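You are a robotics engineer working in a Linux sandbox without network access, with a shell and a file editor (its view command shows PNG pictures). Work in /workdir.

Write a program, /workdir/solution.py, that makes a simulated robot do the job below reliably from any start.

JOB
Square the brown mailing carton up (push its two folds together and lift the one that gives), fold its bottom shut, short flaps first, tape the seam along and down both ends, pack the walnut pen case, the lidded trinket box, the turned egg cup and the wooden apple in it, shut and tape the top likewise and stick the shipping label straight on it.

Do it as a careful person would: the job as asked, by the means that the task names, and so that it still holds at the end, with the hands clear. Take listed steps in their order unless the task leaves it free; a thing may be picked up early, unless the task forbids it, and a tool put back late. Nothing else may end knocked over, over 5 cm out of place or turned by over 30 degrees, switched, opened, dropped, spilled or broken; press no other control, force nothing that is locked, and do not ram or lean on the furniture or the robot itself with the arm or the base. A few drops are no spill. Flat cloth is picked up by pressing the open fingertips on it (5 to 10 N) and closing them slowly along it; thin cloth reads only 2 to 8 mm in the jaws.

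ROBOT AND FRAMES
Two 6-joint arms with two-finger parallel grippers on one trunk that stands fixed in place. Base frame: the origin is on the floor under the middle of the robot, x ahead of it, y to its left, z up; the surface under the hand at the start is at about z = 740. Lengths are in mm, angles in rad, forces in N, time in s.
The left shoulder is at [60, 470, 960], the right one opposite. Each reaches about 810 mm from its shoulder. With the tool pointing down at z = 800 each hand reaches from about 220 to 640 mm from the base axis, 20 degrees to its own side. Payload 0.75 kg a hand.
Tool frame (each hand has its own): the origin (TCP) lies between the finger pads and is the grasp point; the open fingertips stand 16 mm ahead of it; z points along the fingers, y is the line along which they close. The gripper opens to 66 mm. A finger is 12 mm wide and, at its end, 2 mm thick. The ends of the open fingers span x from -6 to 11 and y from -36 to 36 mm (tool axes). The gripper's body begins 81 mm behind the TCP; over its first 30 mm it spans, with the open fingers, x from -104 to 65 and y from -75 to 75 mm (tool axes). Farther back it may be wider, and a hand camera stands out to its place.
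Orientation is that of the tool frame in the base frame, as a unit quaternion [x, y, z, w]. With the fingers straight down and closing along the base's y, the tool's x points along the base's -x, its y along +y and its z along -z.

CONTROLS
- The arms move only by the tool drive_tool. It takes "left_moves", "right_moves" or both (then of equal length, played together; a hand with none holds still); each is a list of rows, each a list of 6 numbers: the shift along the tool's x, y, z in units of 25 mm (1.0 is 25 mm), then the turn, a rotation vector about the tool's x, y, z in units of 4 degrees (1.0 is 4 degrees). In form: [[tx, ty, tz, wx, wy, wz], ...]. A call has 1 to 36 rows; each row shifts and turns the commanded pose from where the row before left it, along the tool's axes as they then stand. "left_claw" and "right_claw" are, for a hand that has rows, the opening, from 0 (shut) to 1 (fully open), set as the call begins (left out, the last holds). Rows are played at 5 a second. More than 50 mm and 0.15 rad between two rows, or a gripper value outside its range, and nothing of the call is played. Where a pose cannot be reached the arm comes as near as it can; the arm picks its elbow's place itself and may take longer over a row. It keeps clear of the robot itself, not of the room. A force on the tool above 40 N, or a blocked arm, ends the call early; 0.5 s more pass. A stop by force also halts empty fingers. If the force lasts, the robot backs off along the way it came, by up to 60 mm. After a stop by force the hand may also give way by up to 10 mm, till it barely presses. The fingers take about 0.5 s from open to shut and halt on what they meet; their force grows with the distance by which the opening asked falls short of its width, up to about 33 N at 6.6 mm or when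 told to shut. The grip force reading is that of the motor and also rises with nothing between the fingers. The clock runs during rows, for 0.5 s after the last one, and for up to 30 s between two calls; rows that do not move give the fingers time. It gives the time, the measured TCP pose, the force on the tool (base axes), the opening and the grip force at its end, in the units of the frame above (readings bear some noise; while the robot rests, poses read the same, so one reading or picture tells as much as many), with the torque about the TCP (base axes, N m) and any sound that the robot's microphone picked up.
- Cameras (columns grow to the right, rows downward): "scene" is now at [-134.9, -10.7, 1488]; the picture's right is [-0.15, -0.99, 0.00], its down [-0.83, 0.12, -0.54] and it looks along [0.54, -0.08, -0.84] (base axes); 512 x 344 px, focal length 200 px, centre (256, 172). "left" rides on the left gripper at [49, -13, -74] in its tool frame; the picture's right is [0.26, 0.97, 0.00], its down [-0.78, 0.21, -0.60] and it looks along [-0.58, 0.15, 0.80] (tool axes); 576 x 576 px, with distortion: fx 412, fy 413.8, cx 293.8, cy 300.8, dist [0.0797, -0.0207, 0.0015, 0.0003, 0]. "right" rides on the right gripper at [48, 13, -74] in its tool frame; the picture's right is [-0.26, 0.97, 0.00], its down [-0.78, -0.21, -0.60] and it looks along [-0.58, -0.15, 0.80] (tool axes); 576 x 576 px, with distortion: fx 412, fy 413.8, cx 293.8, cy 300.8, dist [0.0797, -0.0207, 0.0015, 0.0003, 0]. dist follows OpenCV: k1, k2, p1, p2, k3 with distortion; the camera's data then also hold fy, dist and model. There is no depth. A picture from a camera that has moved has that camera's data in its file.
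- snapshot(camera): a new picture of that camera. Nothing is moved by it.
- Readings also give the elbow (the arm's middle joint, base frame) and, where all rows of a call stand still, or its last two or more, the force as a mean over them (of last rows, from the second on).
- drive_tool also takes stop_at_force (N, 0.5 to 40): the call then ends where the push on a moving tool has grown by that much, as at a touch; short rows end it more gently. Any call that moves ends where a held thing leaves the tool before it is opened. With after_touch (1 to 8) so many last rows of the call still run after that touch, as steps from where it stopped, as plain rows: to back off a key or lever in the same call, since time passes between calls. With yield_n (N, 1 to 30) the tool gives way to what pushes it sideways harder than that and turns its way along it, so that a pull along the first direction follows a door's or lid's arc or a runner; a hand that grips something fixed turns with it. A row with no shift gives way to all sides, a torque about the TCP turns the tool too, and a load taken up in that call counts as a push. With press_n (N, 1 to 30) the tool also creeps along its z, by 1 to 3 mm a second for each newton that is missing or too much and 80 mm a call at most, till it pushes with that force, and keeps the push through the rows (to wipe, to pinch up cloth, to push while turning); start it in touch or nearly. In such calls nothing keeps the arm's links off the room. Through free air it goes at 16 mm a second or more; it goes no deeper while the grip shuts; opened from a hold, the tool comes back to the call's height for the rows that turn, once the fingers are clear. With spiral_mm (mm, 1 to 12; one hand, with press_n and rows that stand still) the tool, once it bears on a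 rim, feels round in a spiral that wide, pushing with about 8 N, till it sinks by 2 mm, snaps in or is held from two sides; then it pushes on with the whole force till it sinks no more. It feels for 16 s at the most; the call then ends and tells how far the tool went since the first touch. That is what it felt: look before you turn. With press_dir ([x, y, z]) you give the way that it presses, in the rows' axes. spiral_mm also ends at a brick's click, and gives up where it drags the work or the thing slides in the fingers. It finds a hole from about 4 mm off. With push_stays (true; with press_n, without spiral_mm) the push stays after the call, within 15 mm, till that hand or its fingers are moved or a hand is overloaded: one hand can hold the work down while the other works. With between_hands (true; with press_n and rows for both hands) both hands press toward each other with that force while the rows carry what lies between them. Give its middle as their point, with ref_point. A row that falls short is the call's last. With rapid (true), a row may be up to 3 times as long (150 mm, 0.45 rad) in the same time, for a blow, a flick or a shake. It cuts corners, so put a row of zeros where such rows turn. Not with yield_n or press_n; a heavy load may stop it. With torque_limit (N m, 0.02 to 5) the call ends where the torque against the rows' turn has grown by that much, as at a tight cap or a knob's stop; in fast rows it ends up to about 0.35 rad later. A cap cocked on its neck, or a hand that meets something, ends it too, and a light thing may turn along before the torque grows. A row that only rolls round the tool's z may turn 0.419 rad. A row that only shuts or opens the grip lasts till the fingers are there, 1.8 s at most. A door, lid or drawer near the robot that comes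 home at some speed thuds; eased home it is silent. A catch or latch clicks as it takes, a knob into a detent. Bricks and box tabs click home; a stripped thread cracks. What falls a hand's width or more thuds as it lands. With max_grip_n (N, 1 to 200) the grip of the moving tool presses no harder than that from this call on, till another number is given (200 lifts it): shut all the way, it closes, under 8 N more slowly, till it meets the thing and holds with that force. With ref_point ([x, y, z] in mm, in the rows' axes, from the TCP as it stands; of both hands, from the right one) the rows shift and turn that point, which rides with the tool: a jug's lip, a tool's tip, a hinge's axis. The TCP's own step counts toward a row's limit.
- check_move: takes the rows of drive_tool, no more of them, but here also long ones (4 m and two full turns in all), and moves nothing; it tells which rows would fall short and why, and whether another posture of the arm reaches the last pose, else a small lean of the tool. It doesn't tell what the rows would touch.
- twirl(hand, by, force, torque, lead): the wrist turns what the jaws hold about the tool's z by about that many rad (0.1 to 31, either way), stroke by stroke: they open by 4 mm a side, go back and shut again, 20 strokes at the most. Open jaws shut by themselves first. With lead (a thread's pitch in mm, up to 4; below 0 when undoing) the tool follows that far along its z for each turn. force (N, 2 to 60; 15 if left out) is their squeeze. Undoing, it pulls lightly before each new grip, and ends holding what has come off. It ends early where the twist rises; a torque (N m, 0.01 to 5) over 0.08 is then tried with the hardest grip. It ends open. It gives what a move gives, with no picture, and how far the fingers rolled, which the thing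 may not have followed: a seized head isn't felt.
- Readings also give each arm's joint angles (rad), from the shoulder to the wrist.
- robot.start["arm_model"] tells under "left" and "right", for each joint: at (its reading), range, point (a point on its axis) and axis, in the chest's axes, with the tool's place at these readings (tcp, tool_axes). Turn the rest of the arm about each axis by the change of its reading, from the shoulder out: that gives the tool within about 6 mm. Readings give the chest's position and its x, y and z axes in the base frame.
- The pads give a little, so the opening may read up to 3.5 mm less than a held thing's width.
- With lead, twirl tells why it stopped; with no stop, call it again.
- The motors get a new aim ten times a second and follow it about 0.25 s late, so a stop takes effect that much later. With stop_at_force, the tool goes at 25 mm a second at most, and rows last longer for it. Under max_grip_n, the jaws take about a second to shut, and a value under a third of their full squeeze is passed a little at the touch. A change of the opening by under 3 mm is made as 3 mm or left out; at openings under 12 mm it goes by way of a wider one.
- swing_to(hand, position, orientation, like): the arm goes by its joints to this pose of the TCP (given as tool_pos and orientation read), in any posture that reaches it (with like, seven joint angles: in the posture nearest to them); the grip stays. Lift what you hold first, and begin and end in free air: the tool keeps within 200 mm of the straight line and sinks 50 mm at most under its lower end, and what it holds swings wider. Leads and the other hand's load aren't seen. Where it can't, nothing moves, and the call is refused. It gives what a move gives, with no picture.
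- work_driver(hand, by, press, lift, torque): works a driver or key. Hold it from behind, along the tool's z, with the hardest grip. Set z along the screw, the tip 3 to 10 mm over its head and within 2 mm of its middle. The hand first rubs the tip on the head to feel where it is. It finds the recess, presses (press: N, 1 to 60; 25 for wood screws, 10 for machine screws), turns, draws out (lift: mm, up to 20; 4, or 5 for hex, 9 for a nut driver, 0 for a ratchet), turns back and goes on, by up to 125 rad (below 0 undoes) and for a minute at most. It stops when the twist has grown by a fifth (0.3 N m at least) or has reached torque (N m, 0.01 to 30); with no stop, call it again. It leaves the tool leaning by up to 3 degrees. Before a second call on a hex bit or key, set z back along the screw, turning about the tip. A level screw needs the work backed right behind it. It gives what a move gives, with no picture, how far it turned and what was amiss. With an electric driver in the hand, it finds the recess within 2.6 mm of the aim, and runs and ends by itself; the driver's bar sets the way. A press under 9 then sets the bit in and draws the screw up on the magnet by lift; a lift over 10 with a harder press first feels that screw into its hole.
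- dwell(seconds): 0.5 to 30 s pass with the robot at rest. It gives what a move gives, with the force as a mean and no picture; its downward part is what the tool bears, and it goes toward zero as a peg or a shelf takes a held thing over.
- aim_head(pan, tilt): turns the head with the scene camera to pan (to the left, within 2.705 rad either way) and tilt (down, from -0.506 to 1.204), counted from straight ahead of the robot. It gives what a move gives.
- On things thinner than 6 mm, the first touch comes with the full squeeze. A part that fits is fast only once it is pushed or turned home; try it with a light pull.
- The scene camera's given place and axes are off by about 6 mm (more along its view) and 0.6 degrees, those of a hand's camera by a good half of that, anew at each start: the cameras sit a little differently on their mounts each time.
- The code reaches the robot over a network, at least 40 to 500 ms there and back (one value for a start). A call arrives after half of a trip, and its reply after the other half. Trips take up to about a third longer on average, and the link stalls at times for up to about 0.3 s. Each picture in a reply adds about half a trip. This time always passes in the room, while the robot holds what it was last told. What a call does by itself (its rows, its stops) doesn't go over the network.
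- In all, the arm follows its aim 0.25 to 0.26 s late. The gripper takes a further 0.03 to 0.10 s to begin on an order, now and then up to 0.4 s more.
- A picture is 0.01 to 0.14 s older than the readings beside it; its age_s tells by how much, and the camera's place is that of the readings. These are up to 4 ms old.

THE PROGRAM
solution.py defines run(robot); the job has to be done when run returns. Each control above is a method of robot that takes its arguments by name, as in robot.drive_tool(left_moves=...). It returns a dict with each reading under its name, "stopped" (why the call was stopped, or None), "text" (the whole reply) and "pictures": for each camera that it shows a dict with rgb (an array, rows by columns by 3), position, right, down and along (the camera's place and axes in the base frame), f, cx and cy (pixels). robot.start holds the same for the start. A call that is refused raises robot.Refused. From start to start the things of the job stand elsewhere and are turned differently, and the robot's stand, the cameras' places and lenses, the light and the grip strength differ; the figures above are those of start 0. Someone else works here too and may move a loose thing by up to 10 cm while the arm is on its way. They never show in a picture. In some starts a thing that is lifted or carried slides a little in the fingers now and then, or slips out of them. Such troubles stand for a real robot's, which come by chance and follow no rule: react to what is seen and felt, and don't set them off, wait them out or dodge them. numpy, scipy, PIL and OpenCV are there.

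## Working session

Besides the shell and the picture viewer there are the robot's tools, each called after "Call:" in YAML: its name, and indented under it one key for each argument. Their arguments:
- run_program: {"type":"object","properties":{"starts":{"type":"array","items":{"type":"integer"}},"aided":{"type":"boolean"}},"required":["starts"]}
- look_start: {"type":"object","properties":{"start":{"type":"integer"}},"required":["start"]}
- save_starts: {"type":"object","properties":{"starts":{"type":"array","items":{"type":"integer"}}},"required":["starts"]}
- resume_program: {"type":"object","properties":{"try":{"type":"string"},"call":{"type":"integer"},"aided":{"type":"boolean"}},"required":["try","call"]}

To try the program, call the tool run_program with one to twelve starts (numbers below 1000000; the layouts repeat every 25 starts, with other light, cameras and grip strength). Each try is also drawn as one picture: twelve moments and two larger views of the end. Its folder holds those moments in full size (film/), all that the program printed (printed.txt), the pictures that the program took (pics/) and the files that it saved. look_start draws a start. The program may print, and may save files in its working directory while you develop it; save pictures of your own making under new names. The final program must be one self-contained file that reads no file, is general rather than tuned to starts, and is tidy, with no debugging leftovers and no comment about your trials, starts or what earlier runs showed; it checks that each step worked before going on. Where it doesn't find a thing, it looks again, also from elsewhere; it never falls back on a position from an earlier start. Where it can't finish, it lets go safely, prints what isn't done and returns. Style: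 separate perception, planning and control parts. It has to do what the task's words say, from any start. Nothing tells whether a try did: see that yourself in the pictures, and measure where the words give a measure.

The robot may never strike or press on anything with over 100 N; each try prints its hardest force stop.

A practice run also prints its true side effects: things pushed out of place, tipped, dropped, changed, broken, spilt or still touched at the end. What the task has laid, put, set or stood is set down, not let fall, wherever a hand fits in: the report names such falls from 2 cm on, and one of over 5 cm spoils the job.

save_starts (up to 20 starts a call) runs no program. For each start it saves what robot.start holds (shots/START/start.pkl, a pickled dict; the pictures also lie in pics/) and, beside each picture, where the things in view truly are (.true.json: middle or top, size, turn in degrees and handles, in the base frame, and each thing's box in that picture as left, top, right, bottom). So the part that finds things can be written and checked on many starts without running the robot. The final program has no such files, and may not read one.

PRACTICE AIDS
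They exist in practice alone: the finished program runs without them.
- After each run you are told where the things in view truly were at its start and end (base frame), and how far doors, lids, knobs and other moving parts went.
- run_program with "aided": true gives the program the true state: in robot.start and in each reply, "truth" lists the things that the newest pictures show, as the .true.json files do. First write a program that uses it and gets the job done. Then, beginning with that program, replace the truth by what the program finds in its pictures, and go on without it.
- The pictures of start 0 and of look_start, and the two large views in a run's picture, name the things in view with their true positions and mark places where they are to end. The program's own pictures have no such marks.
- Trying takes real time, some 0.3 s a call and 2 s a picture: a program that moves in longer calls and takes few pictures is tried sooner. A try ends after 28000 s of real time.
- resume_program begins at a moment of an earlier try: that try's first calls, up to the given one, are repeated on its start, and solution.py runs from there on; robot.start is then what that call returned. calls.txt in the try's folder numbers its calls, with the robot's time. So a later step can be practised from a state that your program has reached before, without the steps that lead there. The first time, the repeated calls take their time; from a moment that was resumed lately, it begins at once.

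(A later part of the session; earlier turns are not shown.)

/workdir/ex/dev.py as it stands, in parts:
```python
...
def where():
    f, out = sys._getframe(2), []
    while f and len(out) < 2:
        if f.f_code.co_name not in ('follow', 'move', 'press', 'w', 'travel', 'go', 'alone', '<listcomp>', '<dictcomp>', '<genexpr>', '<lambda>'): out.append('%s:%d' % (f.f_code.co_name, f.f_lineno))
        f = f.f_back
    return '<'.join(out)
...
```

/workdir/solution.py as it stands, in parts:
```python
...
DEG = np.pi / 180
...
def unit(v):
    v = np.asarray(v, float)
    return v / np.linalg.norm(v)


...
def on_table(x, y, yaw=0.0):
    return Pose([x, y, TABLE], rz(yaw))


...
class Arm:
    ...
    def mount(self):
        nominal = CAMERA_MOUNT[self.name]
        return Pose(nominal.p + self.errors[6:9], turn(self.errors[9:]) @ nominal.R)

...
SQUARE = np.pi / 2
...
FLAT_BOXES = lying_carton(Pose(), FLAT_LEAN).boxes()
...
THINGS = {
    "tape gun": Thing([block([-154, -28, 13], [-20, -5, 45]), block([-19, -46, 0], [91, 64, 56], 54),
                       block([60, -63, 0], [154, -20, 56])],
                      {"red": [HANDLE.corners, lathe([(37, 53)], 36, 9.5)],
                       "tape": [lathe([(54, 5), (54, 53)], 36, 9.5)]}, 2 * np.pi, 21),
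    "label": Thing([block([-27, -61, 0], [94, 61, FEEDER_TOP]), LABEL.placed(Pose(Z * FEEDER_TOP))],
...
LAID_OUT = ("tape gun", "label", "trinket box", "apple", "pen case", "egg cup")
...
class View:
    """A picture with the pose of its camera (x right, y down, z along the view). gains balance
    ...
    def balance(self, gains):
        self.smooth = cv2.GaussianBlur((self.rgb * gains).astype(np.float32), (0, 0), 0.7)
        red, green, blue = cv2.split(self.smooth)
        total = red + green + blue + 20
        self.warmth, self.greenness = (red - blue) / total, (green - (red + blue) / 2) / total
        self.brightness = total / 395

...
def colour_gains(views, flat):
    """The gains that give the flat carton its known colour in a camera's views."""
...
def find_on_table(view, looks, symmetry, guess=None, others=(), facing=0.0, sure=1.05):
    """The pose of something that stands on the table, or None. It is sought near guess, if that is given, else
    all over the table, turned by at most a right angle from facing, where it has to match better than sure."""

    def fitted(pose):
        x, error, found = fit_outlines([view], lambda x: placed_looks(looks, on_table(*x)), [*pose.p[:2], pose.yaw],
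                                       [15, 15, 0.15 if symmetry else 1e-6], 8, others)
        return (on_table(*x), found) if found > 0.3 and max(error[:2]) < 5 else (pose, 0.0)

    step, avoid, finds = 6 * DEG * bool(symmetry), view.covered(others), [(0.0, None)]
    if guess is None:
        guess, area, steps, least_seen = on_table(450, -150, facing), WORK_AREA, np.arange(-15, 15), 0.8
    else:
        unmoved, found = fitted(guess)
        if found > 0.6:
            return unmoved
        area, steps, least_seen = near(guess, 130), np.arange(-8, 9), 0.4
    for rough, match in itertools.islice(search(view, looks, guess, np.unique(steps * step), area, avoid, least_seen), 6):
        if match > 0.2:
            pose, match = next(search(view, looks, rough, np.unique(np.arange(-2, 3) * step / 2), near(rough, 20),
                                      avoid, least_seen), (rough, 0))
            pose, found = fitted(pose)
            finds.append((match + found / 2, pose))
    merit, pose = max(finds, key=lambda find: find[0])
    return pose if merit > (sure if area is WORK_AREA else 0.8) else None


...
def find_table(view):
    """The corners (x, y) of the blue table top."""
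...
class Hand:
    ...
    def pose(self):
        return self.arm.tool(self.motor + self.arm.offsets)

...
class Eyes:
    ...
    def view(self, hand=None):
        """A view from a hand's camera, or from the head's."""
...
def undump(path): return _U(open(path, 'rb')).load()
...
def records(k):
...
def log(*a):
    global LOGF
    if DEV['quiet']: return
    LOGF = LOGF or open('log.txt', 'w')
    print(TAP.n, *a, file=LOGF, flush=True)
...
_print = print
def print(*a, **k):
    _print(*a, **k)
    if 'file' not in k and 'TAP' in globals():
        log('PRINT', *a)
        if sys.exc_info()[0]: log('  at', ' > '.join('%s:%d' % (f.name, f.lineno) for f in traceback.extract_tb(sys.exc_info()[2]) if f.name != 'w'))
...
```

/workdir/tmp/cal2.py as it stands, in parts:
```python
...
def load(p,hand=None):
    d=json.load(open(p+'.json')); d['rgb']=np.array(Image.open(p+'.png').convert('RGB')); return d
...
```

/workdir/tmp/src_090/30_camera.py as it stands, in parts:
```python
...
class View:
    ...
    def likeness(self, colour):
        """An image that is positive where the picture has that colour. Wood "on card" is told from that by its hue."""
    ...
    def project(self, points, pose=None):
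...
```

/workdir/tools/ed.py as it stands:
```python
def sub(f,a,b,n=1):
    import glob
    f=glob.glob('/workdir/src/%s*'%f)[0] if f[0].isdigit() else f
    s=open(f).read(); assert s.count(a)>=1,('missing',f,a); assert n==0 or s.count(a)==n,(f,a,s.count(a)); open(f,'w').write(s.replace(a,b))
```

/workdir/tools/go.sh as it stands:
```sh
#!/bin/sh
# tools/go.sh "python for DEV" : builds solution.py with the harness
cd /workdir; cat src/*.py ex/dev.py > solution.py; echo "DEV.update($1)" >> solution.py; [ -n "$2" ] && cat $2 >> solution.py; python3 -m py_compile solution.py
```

View /workdir/tmp/m.png

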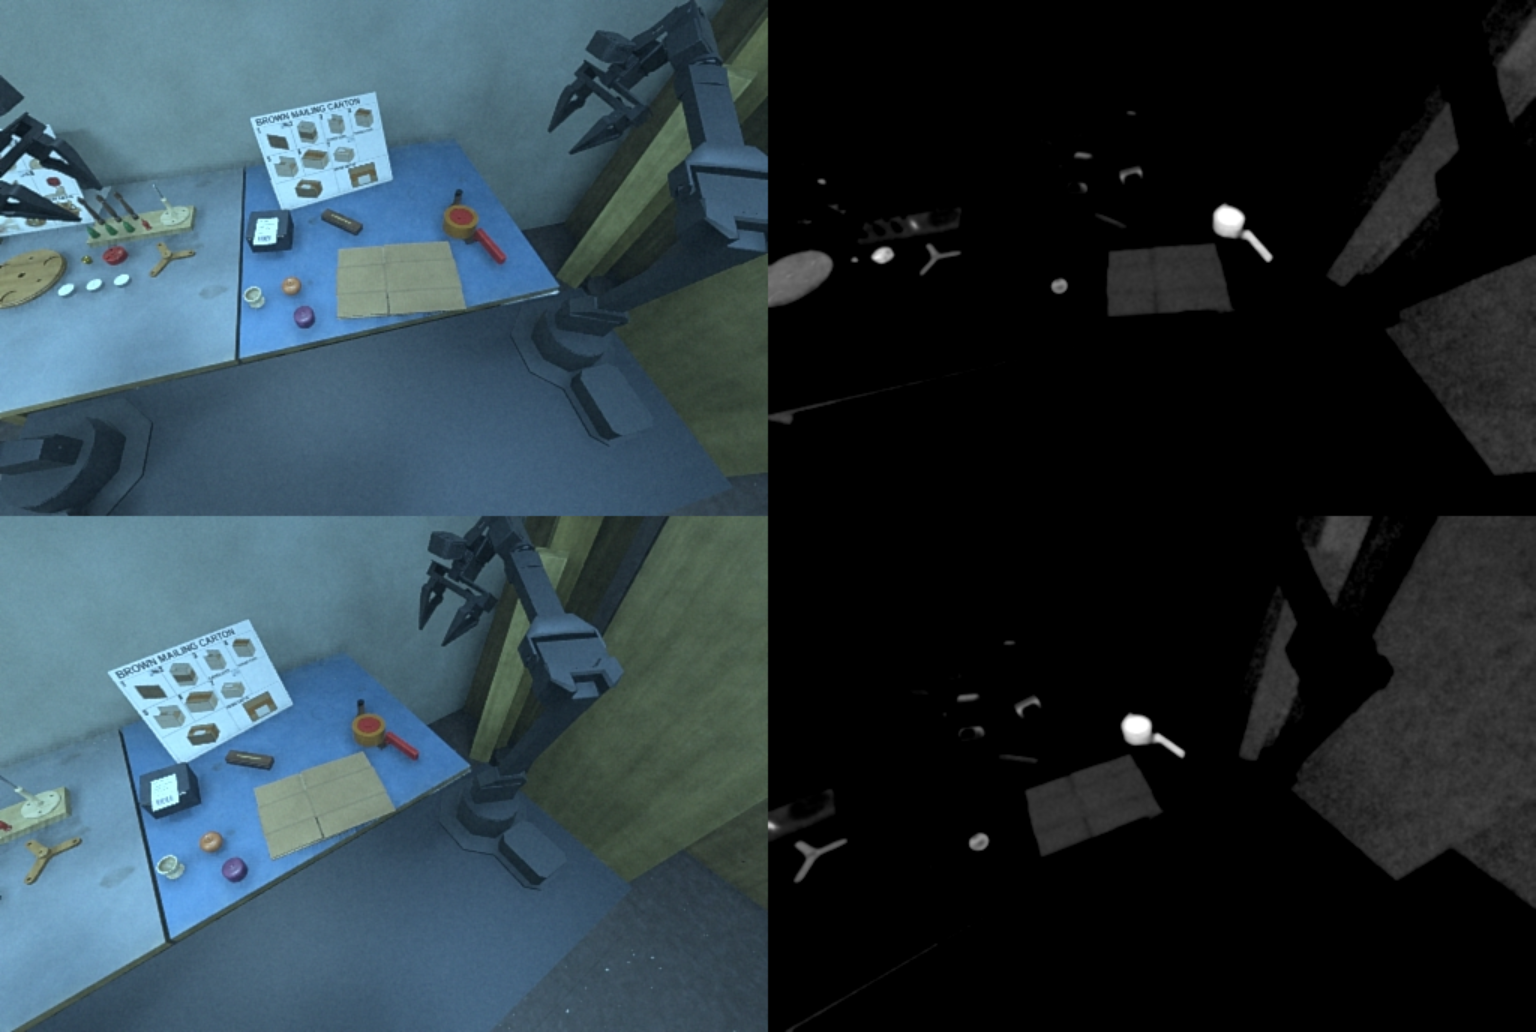

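```bash
cd /workdir && ls shots | wc -l; ls shots | tr '\n' ' '; grep -n CARD_COLOUR src/*.py | head -3; cat > tmp/a2.py <<'E'
exec(open('solution.py').read())
import glob
for d in sorted(glob.glob('runs/0[789]*')):
    f=sorted(glob.glob(d+'/ck_01*'))
    if not f: continue
    try:
        TAP=None
        job=undump(f[0])[1]
    except Exception as e: continue
    g=job.cell.eyes.gains
    print(d[5:],' '.join('%s %.2f %.2f %.2f |'%(k[0],np.log(v[0]/v[2])/2,np.log(v[1]/np.sqrt(v[0]*v[2])),v.mean()) for k,v in g.items()))
E
python3 tmp/a2.py | sort -k13 -n | awk 'NR<=5||NR%10==0{print} {a[NR]=$0} END{for(i=NR-5;i<=NR;i++)print a[i]; print NR}'
```

```text
25
0 1 10 11 12 13 14 15 16 17 18 19 2 20 21 22 23 24 3 4 5 6 7 8 9 src/32_calibration.py:5:CARD_COLOUR = np.array([161.0, 127.0, 87.5])
src/32_calibration.py:18:    return CARD_COLOUR / np.median(np.concatenate(colours), axis=0)
071_start0 l -0.02 -0.02 1.05 | r -0.01 -0.02 1.07 | s -0.01 -0.01 1.01 |





071_start0 l -0.02 -0.02 1.05 | r -0.01 -0.02 1.07 | s -0.01 -0.01 1.01 |
1Traceback (most recent call last):
  File "/workdir/tmp/a2.py", line 11, in <module>
    print(d[5:],' '.join('%s %.2f %.2f %.2f |'%(k[0],np.log(v[0]/v[2])/2,np.log(v[1]/np.sqrt(v[0]*v[2])),v.mean()) for k,v in g.items()))
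    ~~~~~^^^^^^^^^^^^^^^^^^^^^^^^^^^^^^^^^^^^^^^^^^^^^^^^^^^^^^^^^^^^^^^^^^^^^^^^^^^^^^^^^^^^^^^^^^^^^^^^^^^^^^^^^^^^^^^^^^^^^^^^^^^^^^^^
  File "<string>", line 3417, in print
  File "<string>", line 3329, in log
AttributeError: 'NoneType' object has no attribute 'n'
```

Call:
save_starts:
  starts: [1000,1001,1002,1003,1004,1005,1006,1007,1008,1009,1010,1011,1012,1013,1014,1015,1016,1017,1018,1019]

```text
shots/1000: start.pkl, pics/000_scene.true.json, pics/000_right.true.json, pics/000_left.true.json
shots/1001: start.pkl, pics/000_scene.true.json, pics/000_right.true.json, pics/000_left.true.json
shots/1002: start.pkl, pics/000_scene.true.json, pics/000_right.true.json, pics/000_left.true.json
shots/1003: start.pkl, pics/000_scene.true.json, pics/000_right.true.json, pics/000_left.true.json
shots/1004: start.pkl, pics/000_scene.true.json, pics/000_right.true.json, pics/000_left.true.json
shots/1005: start.pkl, pics/000_scene.true.json, pics/000_right.true.json, pics/000_left.true.json
shots/1006: start.pkl, pics/000_scene.true.json, pics/000_right.true.json, pics/000_left.true.json
shots/1007: start.pkl, pics/000_scene.true.json, pics/000_right.true.json, pics/000_left.true.json
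shots/1008: start.pkl, pics/000_scene.true.json, pics/000_right.true.json, pics/000_left.true.json
shots/1009: start.pkl, pics/000_scene.true.json, pics/000_right.true.json, pics/000_left.true.json
shots/1010: start.pkl, pics/000_scene.true.json, pics/000_right.true.json, pics/000_left.true.json
shots/1011: start.pkl, pics/000_scene.true.json, pics/000_right.true.json, pics/000_left.true.json
shots/1012: start.pkl, pics/000_scene.true.json, pics/000_right.true.json, pics/000_left.true.json
shots/1013: start.pkl, pics/000_scene.true.json, pics/000_right.true.json, pics/000_left.true.json
shots/1014: start.pkl, pics/000_scene.true.json, pics/000_right.true.json, pics/000_left.true.json
shots/1015: start.pkl, pics/000_scene.true.json, pics/000_right.true.json, pics/000_left.true.json
shots/1016: start.pkl, pics/000_scene.true.json, pics/000_right.true.json, pics/000_left.true.json
shots/1017: start.pkl, pics/000_scene.true.json, pics/000_right.true.json, pics/000_left.true.json
shots/1018: start.pkl, pics/000_scene.true.json, pics/000_right.true.json, pics/000_left.true.json
shots/1019: start.pkl, pics/000_scene.true.json, pics/000_right.true.json, pics/000_left.true.json
```

```bash
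cd /workdir && sed -i 's/^    print(d/    _print(d/' tmp/a2.py; python3 tmp/a2.py | sort -k13 -n | awk 'NR<=5||NR%12==0{print} {a[NR]=$0} END{for(i=NR-5;i<=NR;i++)print a[i]; print NR}'; cat src/70_job.py
```

```text
077_start37 l -0.03 -0.01 1.12 | r -0.05 0.01 0.94 | s -0.06 0.02 0.95 |
082_start92 l -0.01 0.01 0.97 | r -0.01 -0.01 0.97 | s -0.05 -0.01 0.88 |
071_start10 l 0.05 -0.01 0.84 | r -0.00 -0.02 0.79 | s -0.04 -0.00 0.73 |
072_start10 l 0.06 -0.01 0.82 | r -0.00 -0.01 0.79 | s -0.04 -0.00 0.73 |
073_start10 l 0.05 -0.01 0.84 | r -0.00 -0.02 0.79 | s -0.04 -0.00 0.73 |
079_start55 l -0.02 -0.02 1.00 | r -0.02 -0.02 1.01 | s -0.03 -0.01 0.94 |
077_start43 l 0.00 0.00 0.95 | r 0.01 0.00 1.03 | s -0.02 -0.01 1.01 |
078_start42 l 0.02 0.02 0.97 | r -0.01 0.01 1.02 | s -0.01 0.02 0.98 |
074_start9 l -0.00 0.01 0.95 | r -0.01 0.02 0.85 | s 0.00 -0.00 1.10 |
076_start2 l 0.02 0.01 0.83 | r 0.03 0.00 0.97 | s 0.01 0.01 0.84 |
091_start151 l 0.01 0.00 1.11 | r 0.03 0.00 0.95 | s 0.01 -0.00 1.05 |
082_start93 l 0.03 -0.02 0.94 | r 0.05 -0.01 0.98 | s 0.02 -0.01 0.89 |
082_start79 l 0.04 -0.01 0.75 | r 0.01 -0.01 0.77 | s 0.03 -0.01 0.78 |
077_start44 l 0.05 0.01 0.94 | r 0.07 0.01 0.92 | s 0.05 0.01 0.95 |
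079_start56 l 0.05 0.03 1.03 | r 0.08 0.01 1.01 | s 0.06 0.03 0.88 |
092_start171 l 0.09 -0.02 0.92 | r -0.02 -0.03 0.87 | s 0.09 -0.03 0.94 |
092_start163 l 0.00 0.02 1.09 | r 0.07 0.02 1.06 | s 0.06 0.02 0.88 |
083_start101 l 0.03 0.00 1.05 | r 0.08 -0.00 0.97 | s 0.07 -0.00 0.93 |
084_start124 l 0.05 0.00 1.06 | r 0.05 0.01 1.01 | s 0.07 0.01 0.88 |
091_start153 l 0.07 0.02 0.92 | r 0.03 0.03 0.98 | s 0.07 0.03 0.90 |
078_start49 l 0.05 0.02 0.95 | r -0.05 0.04 0.95 | s 0.08 0.01 0.94 |
092_start171 l 0.09 -0.02 0.92 | r -0.02 -0.03 0.87 | s 0.09 -0.03 0.94 |
132
# ======================================================================================
# The job: its steps
# ======================================================================================


class Job:
    def __init__(self, robot):
        self.cell, self.whole_strips = Cell(robot), {"bottom": 0, "top": 0}

    def steps(self):
        cell = self.cell
        return [("look round", self.look_round),
                ("make room", self.make_room),
                ("square the carton up", self.square_up),
                ("stand it bottom up", lambda: stand_up(cell)),
                ("fold the bottom shut", lambda: fold_flaps(cell)),
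                ("tape the bottom", lambda: self.tape("bottom")),
                ("tip the carton over", lambda: tip_over(cell)),
                ("stand it upright", lambda: stand_up(cell)),
                ("spread the flaps", lambda: spread_flaps(cell)),
                *[(f"pack the {name}", lambda name=name: pack(cell, name)) for name in ITEMS],
                ("raise the flaps", lambda: raise_flaps(cell)),
                ("fold the top shut", lambda: fold_flaps(cell)),
                ("tape the top", lambda: self.tape("top")),
                ("take the label", lambda: take_label(cell)),
                ("stick it on", lambda: stick_label(cell)),
                ("press it down", lambda: smooth_label(cell))]

    def look_round(self):
        cell = self.cell
        cell.calibrate()
        cell.seek(LAID_OUT)
        cell.rear = max(600.0, *(part.corners[:, 0].max() for part in blocks_of(cell.things))) + 35
        cell.fixtures = STAND + [backdrop(cell.rear)]
        cell.gun_home = cell.gun_place = cell.things["tape gun"]

    def make_room(self):
        """Puts aside what stands in the way, slides the carton to where both hands reach it, and
        gathers the items at the right hand, so that the carton won't stand between them and it."""
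        cell, unfetched, stuck = self.cell, list(ITEMS), ["label"]
        for _ in range(10):
            track_lean(cell)
            cell.seek(LAID_OUT)
            places, room, loose = plan_workplace(cell.left.arm, cell.right.arm, cell.fixtures, cell.table, cell.things,
                                                 cell.carton.place, stuck)
            loose += [name for name in ITEMS if name not in loose + stuck
                      and (intrudes(gun_room(cell), name, cell.things[name]) or cell.carton.covers(cell.things[name].p))]
            left_over = clear(cell, room, loose)
            stuck += left_over
            for place in () if left_over else places:
                slide(cell, place)
            if not places and not loose:
                far = [name for name in unfetched if not cell.planner(ITEMS).packs_from(name, cell.things[name])
                       or (cell.things[name].p[1] > BESIDE and any(spot.p[1] < BESIDE - 10 for _, spot in good_spots(cell, name, room)[:1]))]
                if not far:
                    return
                unfetched.remove(far[0])
                fetch(cell, far[0], lambda: good_spots(cell, far[0], room), ALL_GRIPS)
        raise Failed("the table doesn't come clear")

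    def square_up(self):
        """Opens the flat carton out and folds it so far over that it springs back to square."""
        cell = self.cell
        lean, fold_to = track_lean(cell), 144
        for _ in range(3):
            if lean < 85:
                if lean < 50 and not possible(cell.planner().squaring, cell.carton.place, lean):
                    self.make_room()
                open_out(cell)
                overfold(cell, fold_to)
                lean = track_lean(cell)
                fold_to = min(fold_to + (91 - lean) * (lean > 60), 158)
        if abs(lean - 90) > 10:
            raise Failed("the carton doesn't come square")

    def tape(self, side):
        cell = self.cell
        if not cell.right.push.any():
            cell.seek(["tape gun"])
        hold_shut(cell)
        take_gun(cell)
        self.whole_strips[side] += TapeRun(cell).lay()
        cell.park(cell.left)
        lay_gun(cell, cell.gun_home if side == "top" else cell.gun_place)
        check_tape(cell)
        if not self.whole_strips[side]:
            raise Failed("the tape has torn")

    def recover(self):
        """Lets go of everything and takes the hands out of the way. False if they don't come free."""
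        cell = self.cell
        for hand in (cell.right, cell.left):
            for act in (lambda: release(cell, hand), lambda: cell.park(hand), lambda: cell.body.swing(hand, hand.q)):
                for _ in range(2):
                    if self.attempt("let go", act):
                        break
        if "tape gun" in cell.things and len(cell.parked()) == 2:
            if not self.attempt("lay the tape gun flat", lambda: topple_gun(cell)):
                self.attempt("let go", lambda: release(cell, cell.right))
        return all(hand.held is None or hand.held[0] == "peeled label" for hand in (cell.left, cell.right))

    def give_up(self):
        """Lets go of the label too."""
        for hand in (self.cell.left, self.cell.right):
            if hand.held and hand.held[0] == "peeled label":
                hand.held = None
                self.recover()

    def attempt(self, what, act):
        try:
            act()
            return True
        except Exception as trouble:    # whatever it is, the hands have to be brought to safety
            print(f"Trouble with the step '{what}': {trouble}.")
            return False

    def do(self, what, step):
        """Tries a step up to eight times. False if it can't be done."""
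        for _ in range(8):
            if self.attempt(what, step):
                return True
            if not self.recover():
                break
        return False


def run(robot):
    job = Job(robot)
    steps = job.steps()
    for index, (what, step) in enumerate(steps):
        if not job.do(what, step):
            job.give_up()
            print("Not done: " + ", ".join(what for what, _ in steps[index:]) + ".")
            return
    print("The carton is packed, taped and labelled.")
```

```bash
cd /workdir && cat tools/ed.py; cat > tmp/e.py <<'E'
import sys; sys.path.append('tools')
from ed import sub
sub('32','''def head_error(view, flat):''','''def find_flat(view):
    """The pose of the flat carton in a view whose colours aren't balanced yet, or None."""
    for cast in (0.0, 0.12, -0.1, 0.24, -0.2):
        view.balance(np.exp([cast, 0, -cast]))
        flat = find_on_table(view, {"card": list(FLAT_BOXES)}, np.pi, facing=-SQUARE, sure=0.8)
        if flat:
            view.balance(colour_gains([view], flat))
            return find_on_table(view, {"card": list(FLAT_BOXES)}, np.pi, facing=-SQUARE, sure=0.8) or flat
    return None


def head_error(view, flat):''')
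sub('60','''find_on_table(eyes.view(), {"card": list(FLAT_BOXES)}, np.pi, facing=-SQUARE, sure=0.8)''','''find_flat(eyes.view())''')
sub('60','unit(pose.p - view.pose.p)','unit(pose.p - hand.pose(hand.arm.mount.p))')
E
python3 tmp/e.py; tools/go.sh "tries=12"; cat > tmp/a1.py <<'E'
exec(open('solution.py').read())
import json
def pic(f):
    j=json.load(open(f+'.json')); j['rgb']=cv2.imread(f+'.png')[:,:,::-1]; return j
ims=[]
v=View(pic('runs/092_start165/pics/004_scene'))
t=time.time(); f=find_flat(v); _print(f.p,f.yaw/DEG,time.time()-t); g=colour_gains([v],f); _print(g.tolist())
v.balance(g)
for n in LAID_OUT:
    p=find_on_table(v,THINGS[n].looks,THINGS[n].symmetry,None,list(f(FLAT_BOXES))); _print(n,p and p.p)
_print(find_table(v))
cv2.imwrite('tmp/m.png',cv2.resize(np.clip(v.smooth,0,255)[:,:,::-1].astype(np.uint8),None,fx=2,fy=2))
R=records('92_165'); _print([(t['name'],t['centre']) for t in R[0][2]['truth'] if 'centre' in t][:30])
E
python3 tmp/a1.py
```

```text
def sub(f,a,b,n=1):
    import glob
    f=glob.glob('/workdir/src/%s*'%f)[0] if f[0].isdigit() else f
    s=open(f).read(); assert s.count(a)>=1,('missing',f,a); assert n==0 or s.count(a)==n,(f,a,s.count(a)); open(f,'w').write(s.replace(a,b))
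[ 382.7 -118.5  740. ] -99.87565487252273 0.9125547409057617
[1.231398940123316, 0.8612906644060613, 0.6628787878787878]
tape gun [ 478.7 -447.9  740. ]
label None
trinket box [302.8  82.3 740. ]
apple [403.2 106.7 740. ]
pen case None
egg cup [387.4 204.  740. ]
[[ 236. -632.]
 [ 892. -632.]
 [ 892.  248.]
 [ 236.  248.]]
[('brown mailing carton', [389.0, -119.0, 742.0]), ('walnut pen case', [632.0, -67.0, 753.0]), ('lidded trinket box', [305.0, 83.0, 761.0]), ('turned egg cup', [392.0, 207.0, 761.0]), ('wooden apple', [407.0, 108.0, 760.0]), ('shipping label', [584.0, 159.0, 815.0]), ('brown mailing carton left wall', [395.0, -84.0, 748.0]), ('brown mailing carton back wall', [365.0, -257.0, 751.0]), ('brown mailing carton front top flap', [474.0, -134.0, 742.0]), ('brown mailing carton left top flap', [476.0, -98.0, 748.0]), ('brown mailing carton front bottom flap', [304.0, -105.0, 742.0]), ('brown mailing carton left bottom flap', [314.0, -71.0, 748.0]), ('brown mailing carton back top flap', [451.0, -272.0, 751.0]), ('brown mailing carton back bottom flap', [280.0, -242.0, 751.0]), ('label feeder', [616.0, 154.0, 777.0])]
```

View /workdir/tmp/m.png

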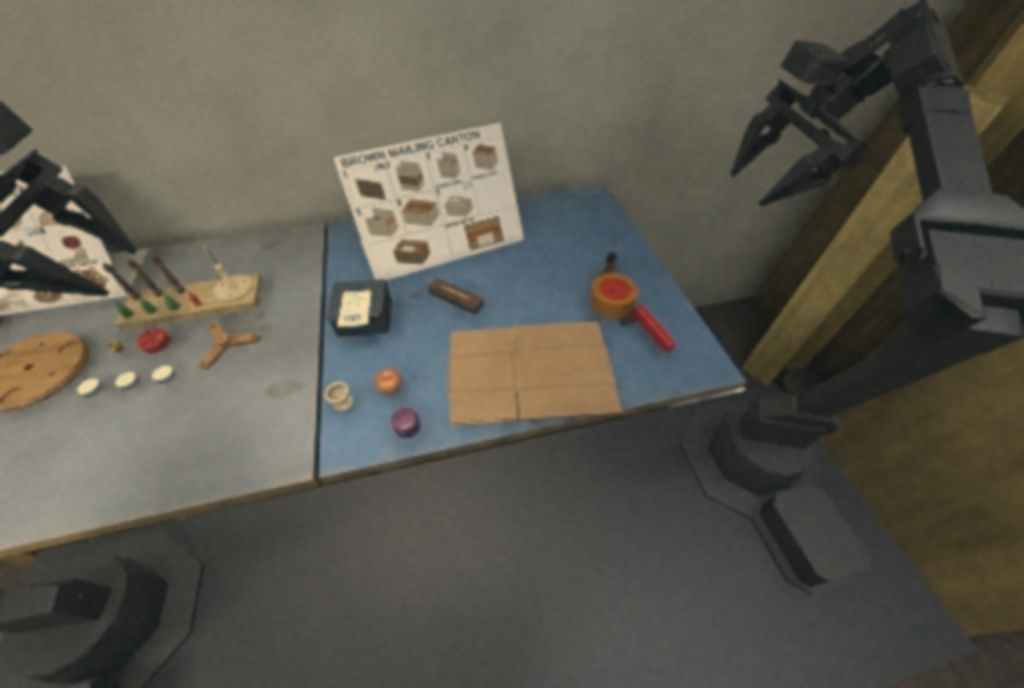

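```bash
cd /workdir && cat > tmp/e.py <<'E'
import sys; sys.path.append('tools')
from ed import sub
sub('30','''        self.smooth = cv2.GaussianBlur((self.rgb * gains).astype(np.float32), (0, 0), 0.7)
''','''        """Applies the gains. A colour that is at the camera's limit counts as no weaker than the others."""
        colours = np.float32(self.rgb * gains)
        self.smooth = cv2.GaussianBlur(np.where(self.rgb > 245, colours.max(axis=2, keepdims=True), colours), (0, 0), 0.7)
''')
E
python3 tmp/e.py; tools/go.sh "tries=12"; cat >> tmp/a1.py <<'E'
for P in ([584,159,815],[632,-67,762],[389,-150,748],[550,-250,740],[560,-60,740]):
    u=np.round(v.project(np.array([P],float))[0]).astype(int); _print(v.rgb[u[1]-1:u[1]+2,u[0]].tolist(), v.warmth[u[1],u[0]], v.greenness[u[1],u[0]], v.brightness[u[1],u[0]])
l=[cv2.resize(np.clip(v.likeness(c)*100+128,0,255).astype(np.uint8)[60:240,150:380],None,fx=2,fy=2) for c in ('walnut','white')]
cv2.imwrite('tmp/m.png',np.hstack(l))
E
python3 tmp/a1.py | grep -v brown
```

```text
[ 382.7 -118.5  740. ] -99.87565487252273 0.8733952045440674
[1.231398940123316, 0.8612906644060613, 0.6628787878787878]
tape gun [ 478.7 -447.9  740. ]
label [574.4 154.3 740. ]
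trinket box [302.8  82.3 740. ]
apple [403.2 106.7 740. ]
pen case None
egg cup [387.3 203.7 740. ]
[[ 236. -632.]
 [ 892. -632.]
 [ 892.  248.]
 [ 236.  248.]]
[[196, 255, 255], [198, 255, 255], [196, 255, 255]] 0.01073607 0.003691084 1.8124427
[[54, 73, 84], [86, 101, 97], [149, 164, 153]] 0.14576747 0.0037979244 0.75167465
[[130, 147, 132], [134, 148, 135], [136, 152, 138]] 0.18636093 0.0036623662 1.0073291
[[73, 130, 190], [72, 129, 188], [72, 128, 187]] -0.10537346 0.0125783365 0.86944926
[[61, 115, 168], [69, 122, 177], [72, 125, 182]] -0.102809474 0.013324906 0.8222374
```

View /workdir/tmp/m.png

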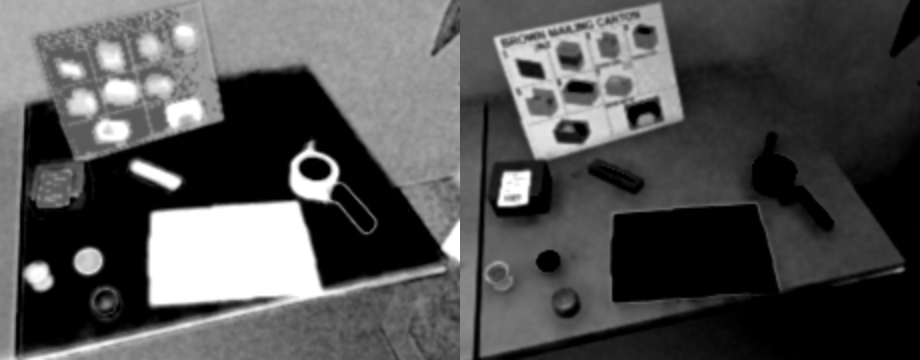

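Call:
save_starts:
  starts: [1020,1021,1022,1023,1024,1025,1026,1027,1028,1029,1030,1031,1032,1033,1034,1035,1036,1037,1038,1039]

```text
shots/1020: start.pkl, pics/000_scene.true.json, pics/000_right.true.json, pics/000_left.true.json
shots/1021: start.pkl, pics/000_scene.true.json, pics/000_right.true.json, pics/000_left.true.json
shots/1022: start.pkl, pics/000_scene.true.json, pics/000_right.true.json, pics/000_left.true.json
shots/1023: start.pkl, pics/000_scene.true.json, pics/000_right.true.json, pics/000_left.true.json
shots/1024: start.pkl, pics/000_scene.true.json, pics/000_right.true.json, pics/000_left.true.json
shots/1025: start.pkl, pics/000_scene.true.json, pics/000_right.true.json, pics/000_left.true.json
shots/1026: start.pkl, pics/000_scene.true.json, pics/000_right.true.json, pics/000_left.true.json
shots/1027: start.pkl, pics/000_scene.true.json, pics/000_right.true.json, pics/000_left.true.json
shots/1028: start.pkl, pics/000_scene.true.json, pics/000_right.true.json, pics/000_left.true.json
shots/1029: start.pkl, pics/000_scene.true.json, pics/000_right.true.json, pics/000_left.true.json
shots/1030: start.pkl, pics/000_scene.true.json, pics/000_right.true.json, pics/000_left.true.json
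shots/1031: start.pkl, pics/000_scene.true.json, pics/000_right.true.json, pics/000_left.true.json
shots/1032: start.pkl, pics/000_scene.true.json, pics/000_right.true.json, pics/000_left.true.json
shots/1033: start.pkl, pics/000_scene.true.json, pics/000_right.true.json, pics/000_left.true.json
shots/1034: start.pkl, pics/000_scene.true.json, pics/000_right.true.json, pics/000_left.true.json
shots/1035: start.pkl, pics/000_scene.true.json, pics/000_right.true.json, pics/000_left.true.json
shots/1036: start.pkl, pics/000_scene.true.json, pics/000_right.true.json, pics/000_left.true.json
shots/1037: start.pkl, pics/000_scene.true.json, pics/000_right.true.json, pics/000_left.true.json
shots/1038: start.pkl, pics/000_scene.true.json, pics/000_right.true.json, pics/000_left.true.json
shots/1039: start.pkl, pics/000_scene.true.json, pics/000_right.true.json, pics/000_left.true.json
```

```bash
cd /workdir && cat > tmp/a3.py <<'E'
src=open('solution.py').read().replace("    merit, pose = max(finds","    DBG and _print([(round(float(m),2),p and p.p[:2].round()) for m,p in finds])\n    merit, pose = max(finds"); DBG=0
exec(src)
def pic(f):
    j=json.load(open(f+'.json')); j['rgb']=cv2.imread(f+'.png')[:,:,::-1]; return j
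v=View(pic('runs/092_start165/pics/004_scene'))
f=find_flat(v); DBG=1
find_on_table(v,THINGS['pen case'].looks,np.pi,None,list(f(FLAT_BOXES))); DBG=0
out=[];ims=[]
for s in range(1000,1040):
    v=View(pic('shots/%d/pics/000_scene'%s)); T=json.load(open('shots/%d/pics/000_scene.true.json'%s)); T=T if isinstance(T,list) else T['things']
    c=[t for t in T if t['name']=='brown mailing carton']
    if not c: continue
    c=c[0]; F=on_table(*c['centre'][:2],c['yaw']*DEG)
    v.hidden=np.uint8(v.smooth.sum(axis=2)<200)
    g=colour_gains([v],F); out.append((round(float(np.log(g[0]/g[2])/2),2),round(float(np.log(g[1]/np.sqrt(g[0]*g[2]))),2),round(float(g.mean()),2),s))
_print(sorted(out))
E
python3 tmp/a3.py
```

```text
[(0.0, None), (0.77, array([622., -68.])), (0.68, array([ 485., -424.])), (0.62, array([403., 154.])), (0.64, array([ 286., -651.])), (0.42, array([ 556., -422.])), (0.31, array([416., 251.]))]
[(-0.04, 0.02, 1.05, 1034), (-0.04, 0.03, 0.95, 1026), (-0.03, -0.01, 1.09, 1030), (-0.03, -0.0, 0.94, 1006), (-0.03, 0.01, 1.01, 1020), (-0.02, -0.02, 1.08, 1003), (-0.02, -0.0, 0.99, 1016), (-0.02, 0.02, 1.14, 1022), (-0.01, -0.01, 0.89, 1021), (-0.01, 0.01, 0.83, 1013), (-0.01, 0.01, 0.86, 1035), (-0.01, 0.02, 0.87, 1033), (-0.01, 0.02, 0.91, 1038), (-0.0, 0.01, 0.96, 1029), (-0.0, 0.04, 0.9, 1002), (0.01, -0.01, 0.94, 1037), (0.01, -0.01, 1.0, 1015), (0.01, 0.0, 1.11, 1012), (0.01, 0.01, 1.09, 1023), (0.02, 0.0, 0.86, 1039), (0.02, 0.0, 0.87, 1017), (0.02, -0.0, 0.97, 1001), (0.02, 0.01, 0.93, 1025), (0.02, 0.01, 0.98, 1027), (0.02, 0.01, 1.05, 1005), (0.02, 0.02, 1.07, 1028), (0.03, 0.02, 0.87, 1031), (0.03, 0.02, 0.97, 1014), (0.04, -0.0, 0.97, 1036), (0.04, -0.0, 1.13, 1024), (0.05, 0.0, 0.95, 1004), (0.06, -0.0, 1.1, 1019), (0.06, 0.01, 0.76, 1008), (0.08, 0.02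, 0.94, 1010)]
```

```bash
cd /workdir && cat src/62_handling.py
```

```text
# ======================================================================================
# The job: handling the loose things
# ======================================================================================


def grip_on(cell, hand, name, grip):
    """Shuts a hand, which has the pose grip on a thing, and checks by the fingers' gap that it has it."""
    cell.body.claw(0, hand)
    if not -7 < hand.gap - THINGS[name].width < 6:
        raise Failed(f"the fingers missed the {name}")
    hand.held = (name, grip.inverse())
    del cell.things[name]


def let_go(cell, hand, gap, pose):
    """Opens a hand, which leaves the thing that it held at pose."""
    name = hand.held[0]
    if hand.gap < THINGS[name].width - 12:
        raise Failed(f"the {name} has slipped out")
    cell.body.claw(gap, hand)
    hand.held = None
    cell.things[name] = pose


def item_ways(cell, name, goals, tilts, rise=20, without=()):
    carton = cell.carton
    if carton.flaps[0, 0] < -45 * DEG:    # spread flaps give way
        carton = carton.folded(1.2 * SPREAD)
    return cell.planner([name, *without]).moving(THINGS[name], cell.things[name], goals,
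                                                 cell.carton_blocks(carton), tilts, rise)


def move_item(cell, name, goals, tilts, rise=20):
    """Sets an item at the best of goals(), which gives (cost, pose) pairs, and returns its pose
    there. None if no hand can do that."""
    body, ready = cell.body, cell.approach(name, lambda: item_ways(cell, name, goals(), tilts, rise))
    if not ready:
        return None
    hand, (take, put) = ready
    cell.close_in(hand, name, take[1], 45)
    grip_on(cell, hand, name, take.detail.inverse() @ take[1])
    body.move({hand: take[2]}, 80)
    put_down(cell, put)
    return put.detail


def put_down(cell, way):
    body, hand = cell.body, cell.begin(way)
    body.move({hand: way[1]}, 80)
    body.settle(hand)
    body.move({hand: way[2].shifted(0.5 * Z)}, 30)
    let_go(cell, hand, way.gap, way.detail)
    body.move({hand: way[3]}, 80)


def rake(cell, name):
    """Swings an item that is too far to be gripped nearer. False if that can't be done."""
    body, others = cell.body, {each: pose for each, pose in cell.things.items() if each in ITEMS and each != name}
    ready = cell.approach(name, lambda: cell.planner(ITEMS).raking(THINGS[name], cell.things[name], cell.carton_blocks(),
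                                                                   blocks_of(others)))
    if not ready:
        return False
    hand, (way,) = ready
    body.move({hand: way[1]}, 50)
    body.settle(hand)
    body.trace({hand: way[2:-1]}, 14, (6, 8))
    cell.things[name] = way.detail[-1]
    body.move({hand: way[-1]}, 60, pushes={hand: 0 * Z})
    return True


def take_gun(cell):
    """Lifts the tape gun with the right hand."""
    body, hand = cell.body, cell.right
    _, (way,) = cell.approach("tape gun", lambda: [cell.planner(["tape gun"]).taking_gun(cell.things["tape gun"])])
    cell.close_in(hand, "tape gun", way[1], 45)
    grip_on(cell, hand, "tape gun", GUN_GRIP)
    hand.load = GUN_WEIGHT
    body.move({hand: way[2:]}, 60)


def lay_gun(cell, pose):
    body, hand = cell.body, cell.right
    for look in (True, True, False):
        way = cell.planner().taking_gun(pose, hand.held[1].inverse())
        cell.go(hand, hand.arm.joints(way[-1], way.start))
        body.settle(hand)
        if not (look and cell.has_slid(hand, 8)):
            break
    body.move({hand: way[-2:2:-1]}, 60)
    hand.load = 0.4 * GUN_WEIGHT
    body.move({hand: way[1].toward(way[2], 0.4)}, 40)
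    hand.load = 0
    body.press({hand: 0 * Z}, 2)
    let_go(cell, hand, way.gap, pose)
    body.move({hand: way[0]})


def topple_gun(cell):
    """Lays the gun on its side if it has come to stand on edge."""
    body, view = cell.body, cell.eyes.view()
    standing = not cell.sight("tape gun", view, anywhere=True) and find_on_edge(view, cell.solids(["tape gun"]))
    if standing:
        cell.things["tape gun"] = standing
        way = cell.planner(["tape gun"]).toppling(standing)
        hand = cell.begin(way)
        body.arrive(hand, way[1], 45)
        body.claw(0, hand)
        body.move({hand: way[2:-1]}, 30)
        body.claw(44, hand)
        cell.things["tape gun"] = on_table(*standing(-45 * Z)[:2], standing.yaw)
        body.move({hand: way[-1]}, 40)
        cell.park()


def release(cell, hand):
    """Frees a hand from whatever it was doing: it sets down what it holds, opens and draws back.
    Only the label, which can't be put back, is kept."""
    body = cell.body
    hand.point = np.zeros(3)
    if hand in cell.parked():
        return
    body.press({hand: 0 * Z}, 2)
    if hand.held:
        body.claw(0, hand)    # a stop may have halted fingers that are empty
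    if hand.held and hand.gap < THINGS[hand.held[0]].width - 12:
        name, held = hand.held
        cell.things[name] = on_table(*(hand.pose @ held).p[:2], (hand.pose @ held).yaw)
        hand.held, hand.load = None, 0
        cell.fallen |= {name} & set(ITEMS)
    if not hand.held:
        body.claw(max(hand.gap + 8, 24) if hand.gap > 0.5 else 0, hand)
    if not hand.held or hand.held[0] == "peeled label":
        body.move({hand: hand.retreat(60, 25)}, 60)
    elif hand.held[0] == "tape gun":
        cell.has_slid(hand, 8)
        lay_gun(cell, cell.gun_place)
    else:
        name, held = hand.held
        spots = spots_for(cell, name, now=hand.aim @ held)
        way = cell.planner().putting(hand.arm, THINGS[name], held.inverse(), spots, cell.carton_blocks())
        if not way:
            raise Failed(f"there is no place to set the {name} down")
        put_down(cell, way)


def gun_room(cell):
    """The room that it takes to lift the gun where it lies."""
    way = cell.planner(["tape gun", *ITEMS]).taking_gun(cell.things["tape gun"])
    return swept_room([way], [part for pose in way[1:] for part in GUN.blocks_at(pose @ GUN_GRIP.inverse())])


def spots_for(cell, name, keep_free=None, count=400, now=None):
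    """Free places for a thing that stands on the table, or else is at the pose now."""
    rooms = [Room(blocks_of(cell.things, [name]) + cell.carton_blocks() + cell.fixtures), keep_free,
             name in ITEMS and gun_room(cell)]
    return free_spots(name, now or cell.things[name], cell.table, list(filter(None, rooms)), count)


def good_spots(cell, name, keep_free):
    """The free places from which an item can be packed later on."""
    planner = cell.planner(ITEMS)
    return [(cost, spot) for cost, spot in spots_for(cell, name, keep_free, 30) if planner.packs_from(name, spot)]


def put_aside(cell, name, keep_free):
    """Moves a thing out of the room that is to be kept free. False if that can't be done now."""
    if name in ITEMS:
        return any(move_item(cell, name, lambda: spots(cell, name, keep_free), ALL_GRIPS) for spots in (good_spots, spots_for))
    for _, spot in spots_for(cell, name, keep_free):
        if possible(cell.planner([name]).taking_gun, spot):
            take_gun(cell)
            lay_gun(cell, spot)
            cell.gun_place = spot
            return True
    return False


def clear(cell, keep_free, names):
    """Puts the named things aside, and with them the items that hem them in. Returns those for which there is no way."""
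    names = sorted(names, key=lambda name: -np.ptp(THINGS[name].skin[:, 0]))    # the big ones first
    hemming = [name for name in ITEMS if name in cell.things and name not in names
               and any(cell.things[name].apart(cell.things[other])[0] < 120 for other in names)]
    while names:
        moved = next((name for name in names + hemming if put_aside(cell, name, keep_free)), None)
        if moved is None:
            break
        (names if moved in names else hemming).remove(moved)
    return names


def fetch(cell, name, goals, tilts, rise=20):
    """As move_item, but if need be the item is first brought to a handier place, and other things
    are cleared out of its way."""
    thing, shoulder = THINGS[name], cell.right.arm.shoulder

    def handier():
        now = cell.things[name].p
        return [(cost, spot) for cost, spot in spots_for(cell, name) if np.linalg.norm(spot.p - now) > 30
                and np.linalg.norm(spot.p - shoulder) < max(np.linalg.norm(now - shoulder) - 25, 560)]

    for _ in range(6):
        cell.park()
        cell.track()
        cell.seek([each for each in ITEMS if each in cell.things])
        pose = move_item(cell, name, goals, tilts, rise)
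        if pose:
            return pose
        if move_item(cell, name, handier, ALL_GRIPS):
            continue
        for loose in (ITEMS, [*ITEMS, "tape gun"]):
            ways, passed = item_ways(cell, name, handier(), ALL_GRIPS, without=loose), [cell.things[name]]
            if not ways and thing.symmetry:
                ways = cell.planner(loose).raking(thing, cell.things[name], cell.carton_blocks())
                passed = ways and ways[0].detail
            if ways:
                break
        else:
            return None
        keep_free = swept_room(ways[:1], [part for each in passed for part in thing.blocks_at(each)])
        others = [each for each in loose if each in cell.things and each != name
                  and intrudes(keep_free, each, cell.things[each])]
        if len(clear(cell, keep_free, others)) == len(others) and not (thing.symmetry and rake(cell, name)):
            return None
    return None


def pack(cell, name):
    """Puts an item in its place in the carton. If the hand's camera doesn't show it there, it is
    looked for on the table. One that has slipped into the carton may stay as it lies."""
    pose = fetch(cell, name, lambda: slot(cell.carton, name), UPRIGHT_GRIPS, 100)
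    hand = cell.left if cell.right in cell.parked() else cell.right
    if pose and is_gone(cell.eyes.view(hand), placed_looks(THINGS[name].looks, pose)):
        cell.park()
        cell.sight(name, cell.eyes.view(), anywhere=True)
    inside = cell.carton.pose.inverse() @ cell.things[name]
    if np.any(np.abs(inside.p[:2]) > [LONG / 2, SHORT / 2]):
        raise Failed(f"the {name} doesn't get into the carton")
    cell.packed[name] = inside
    del cell.things[name]
```

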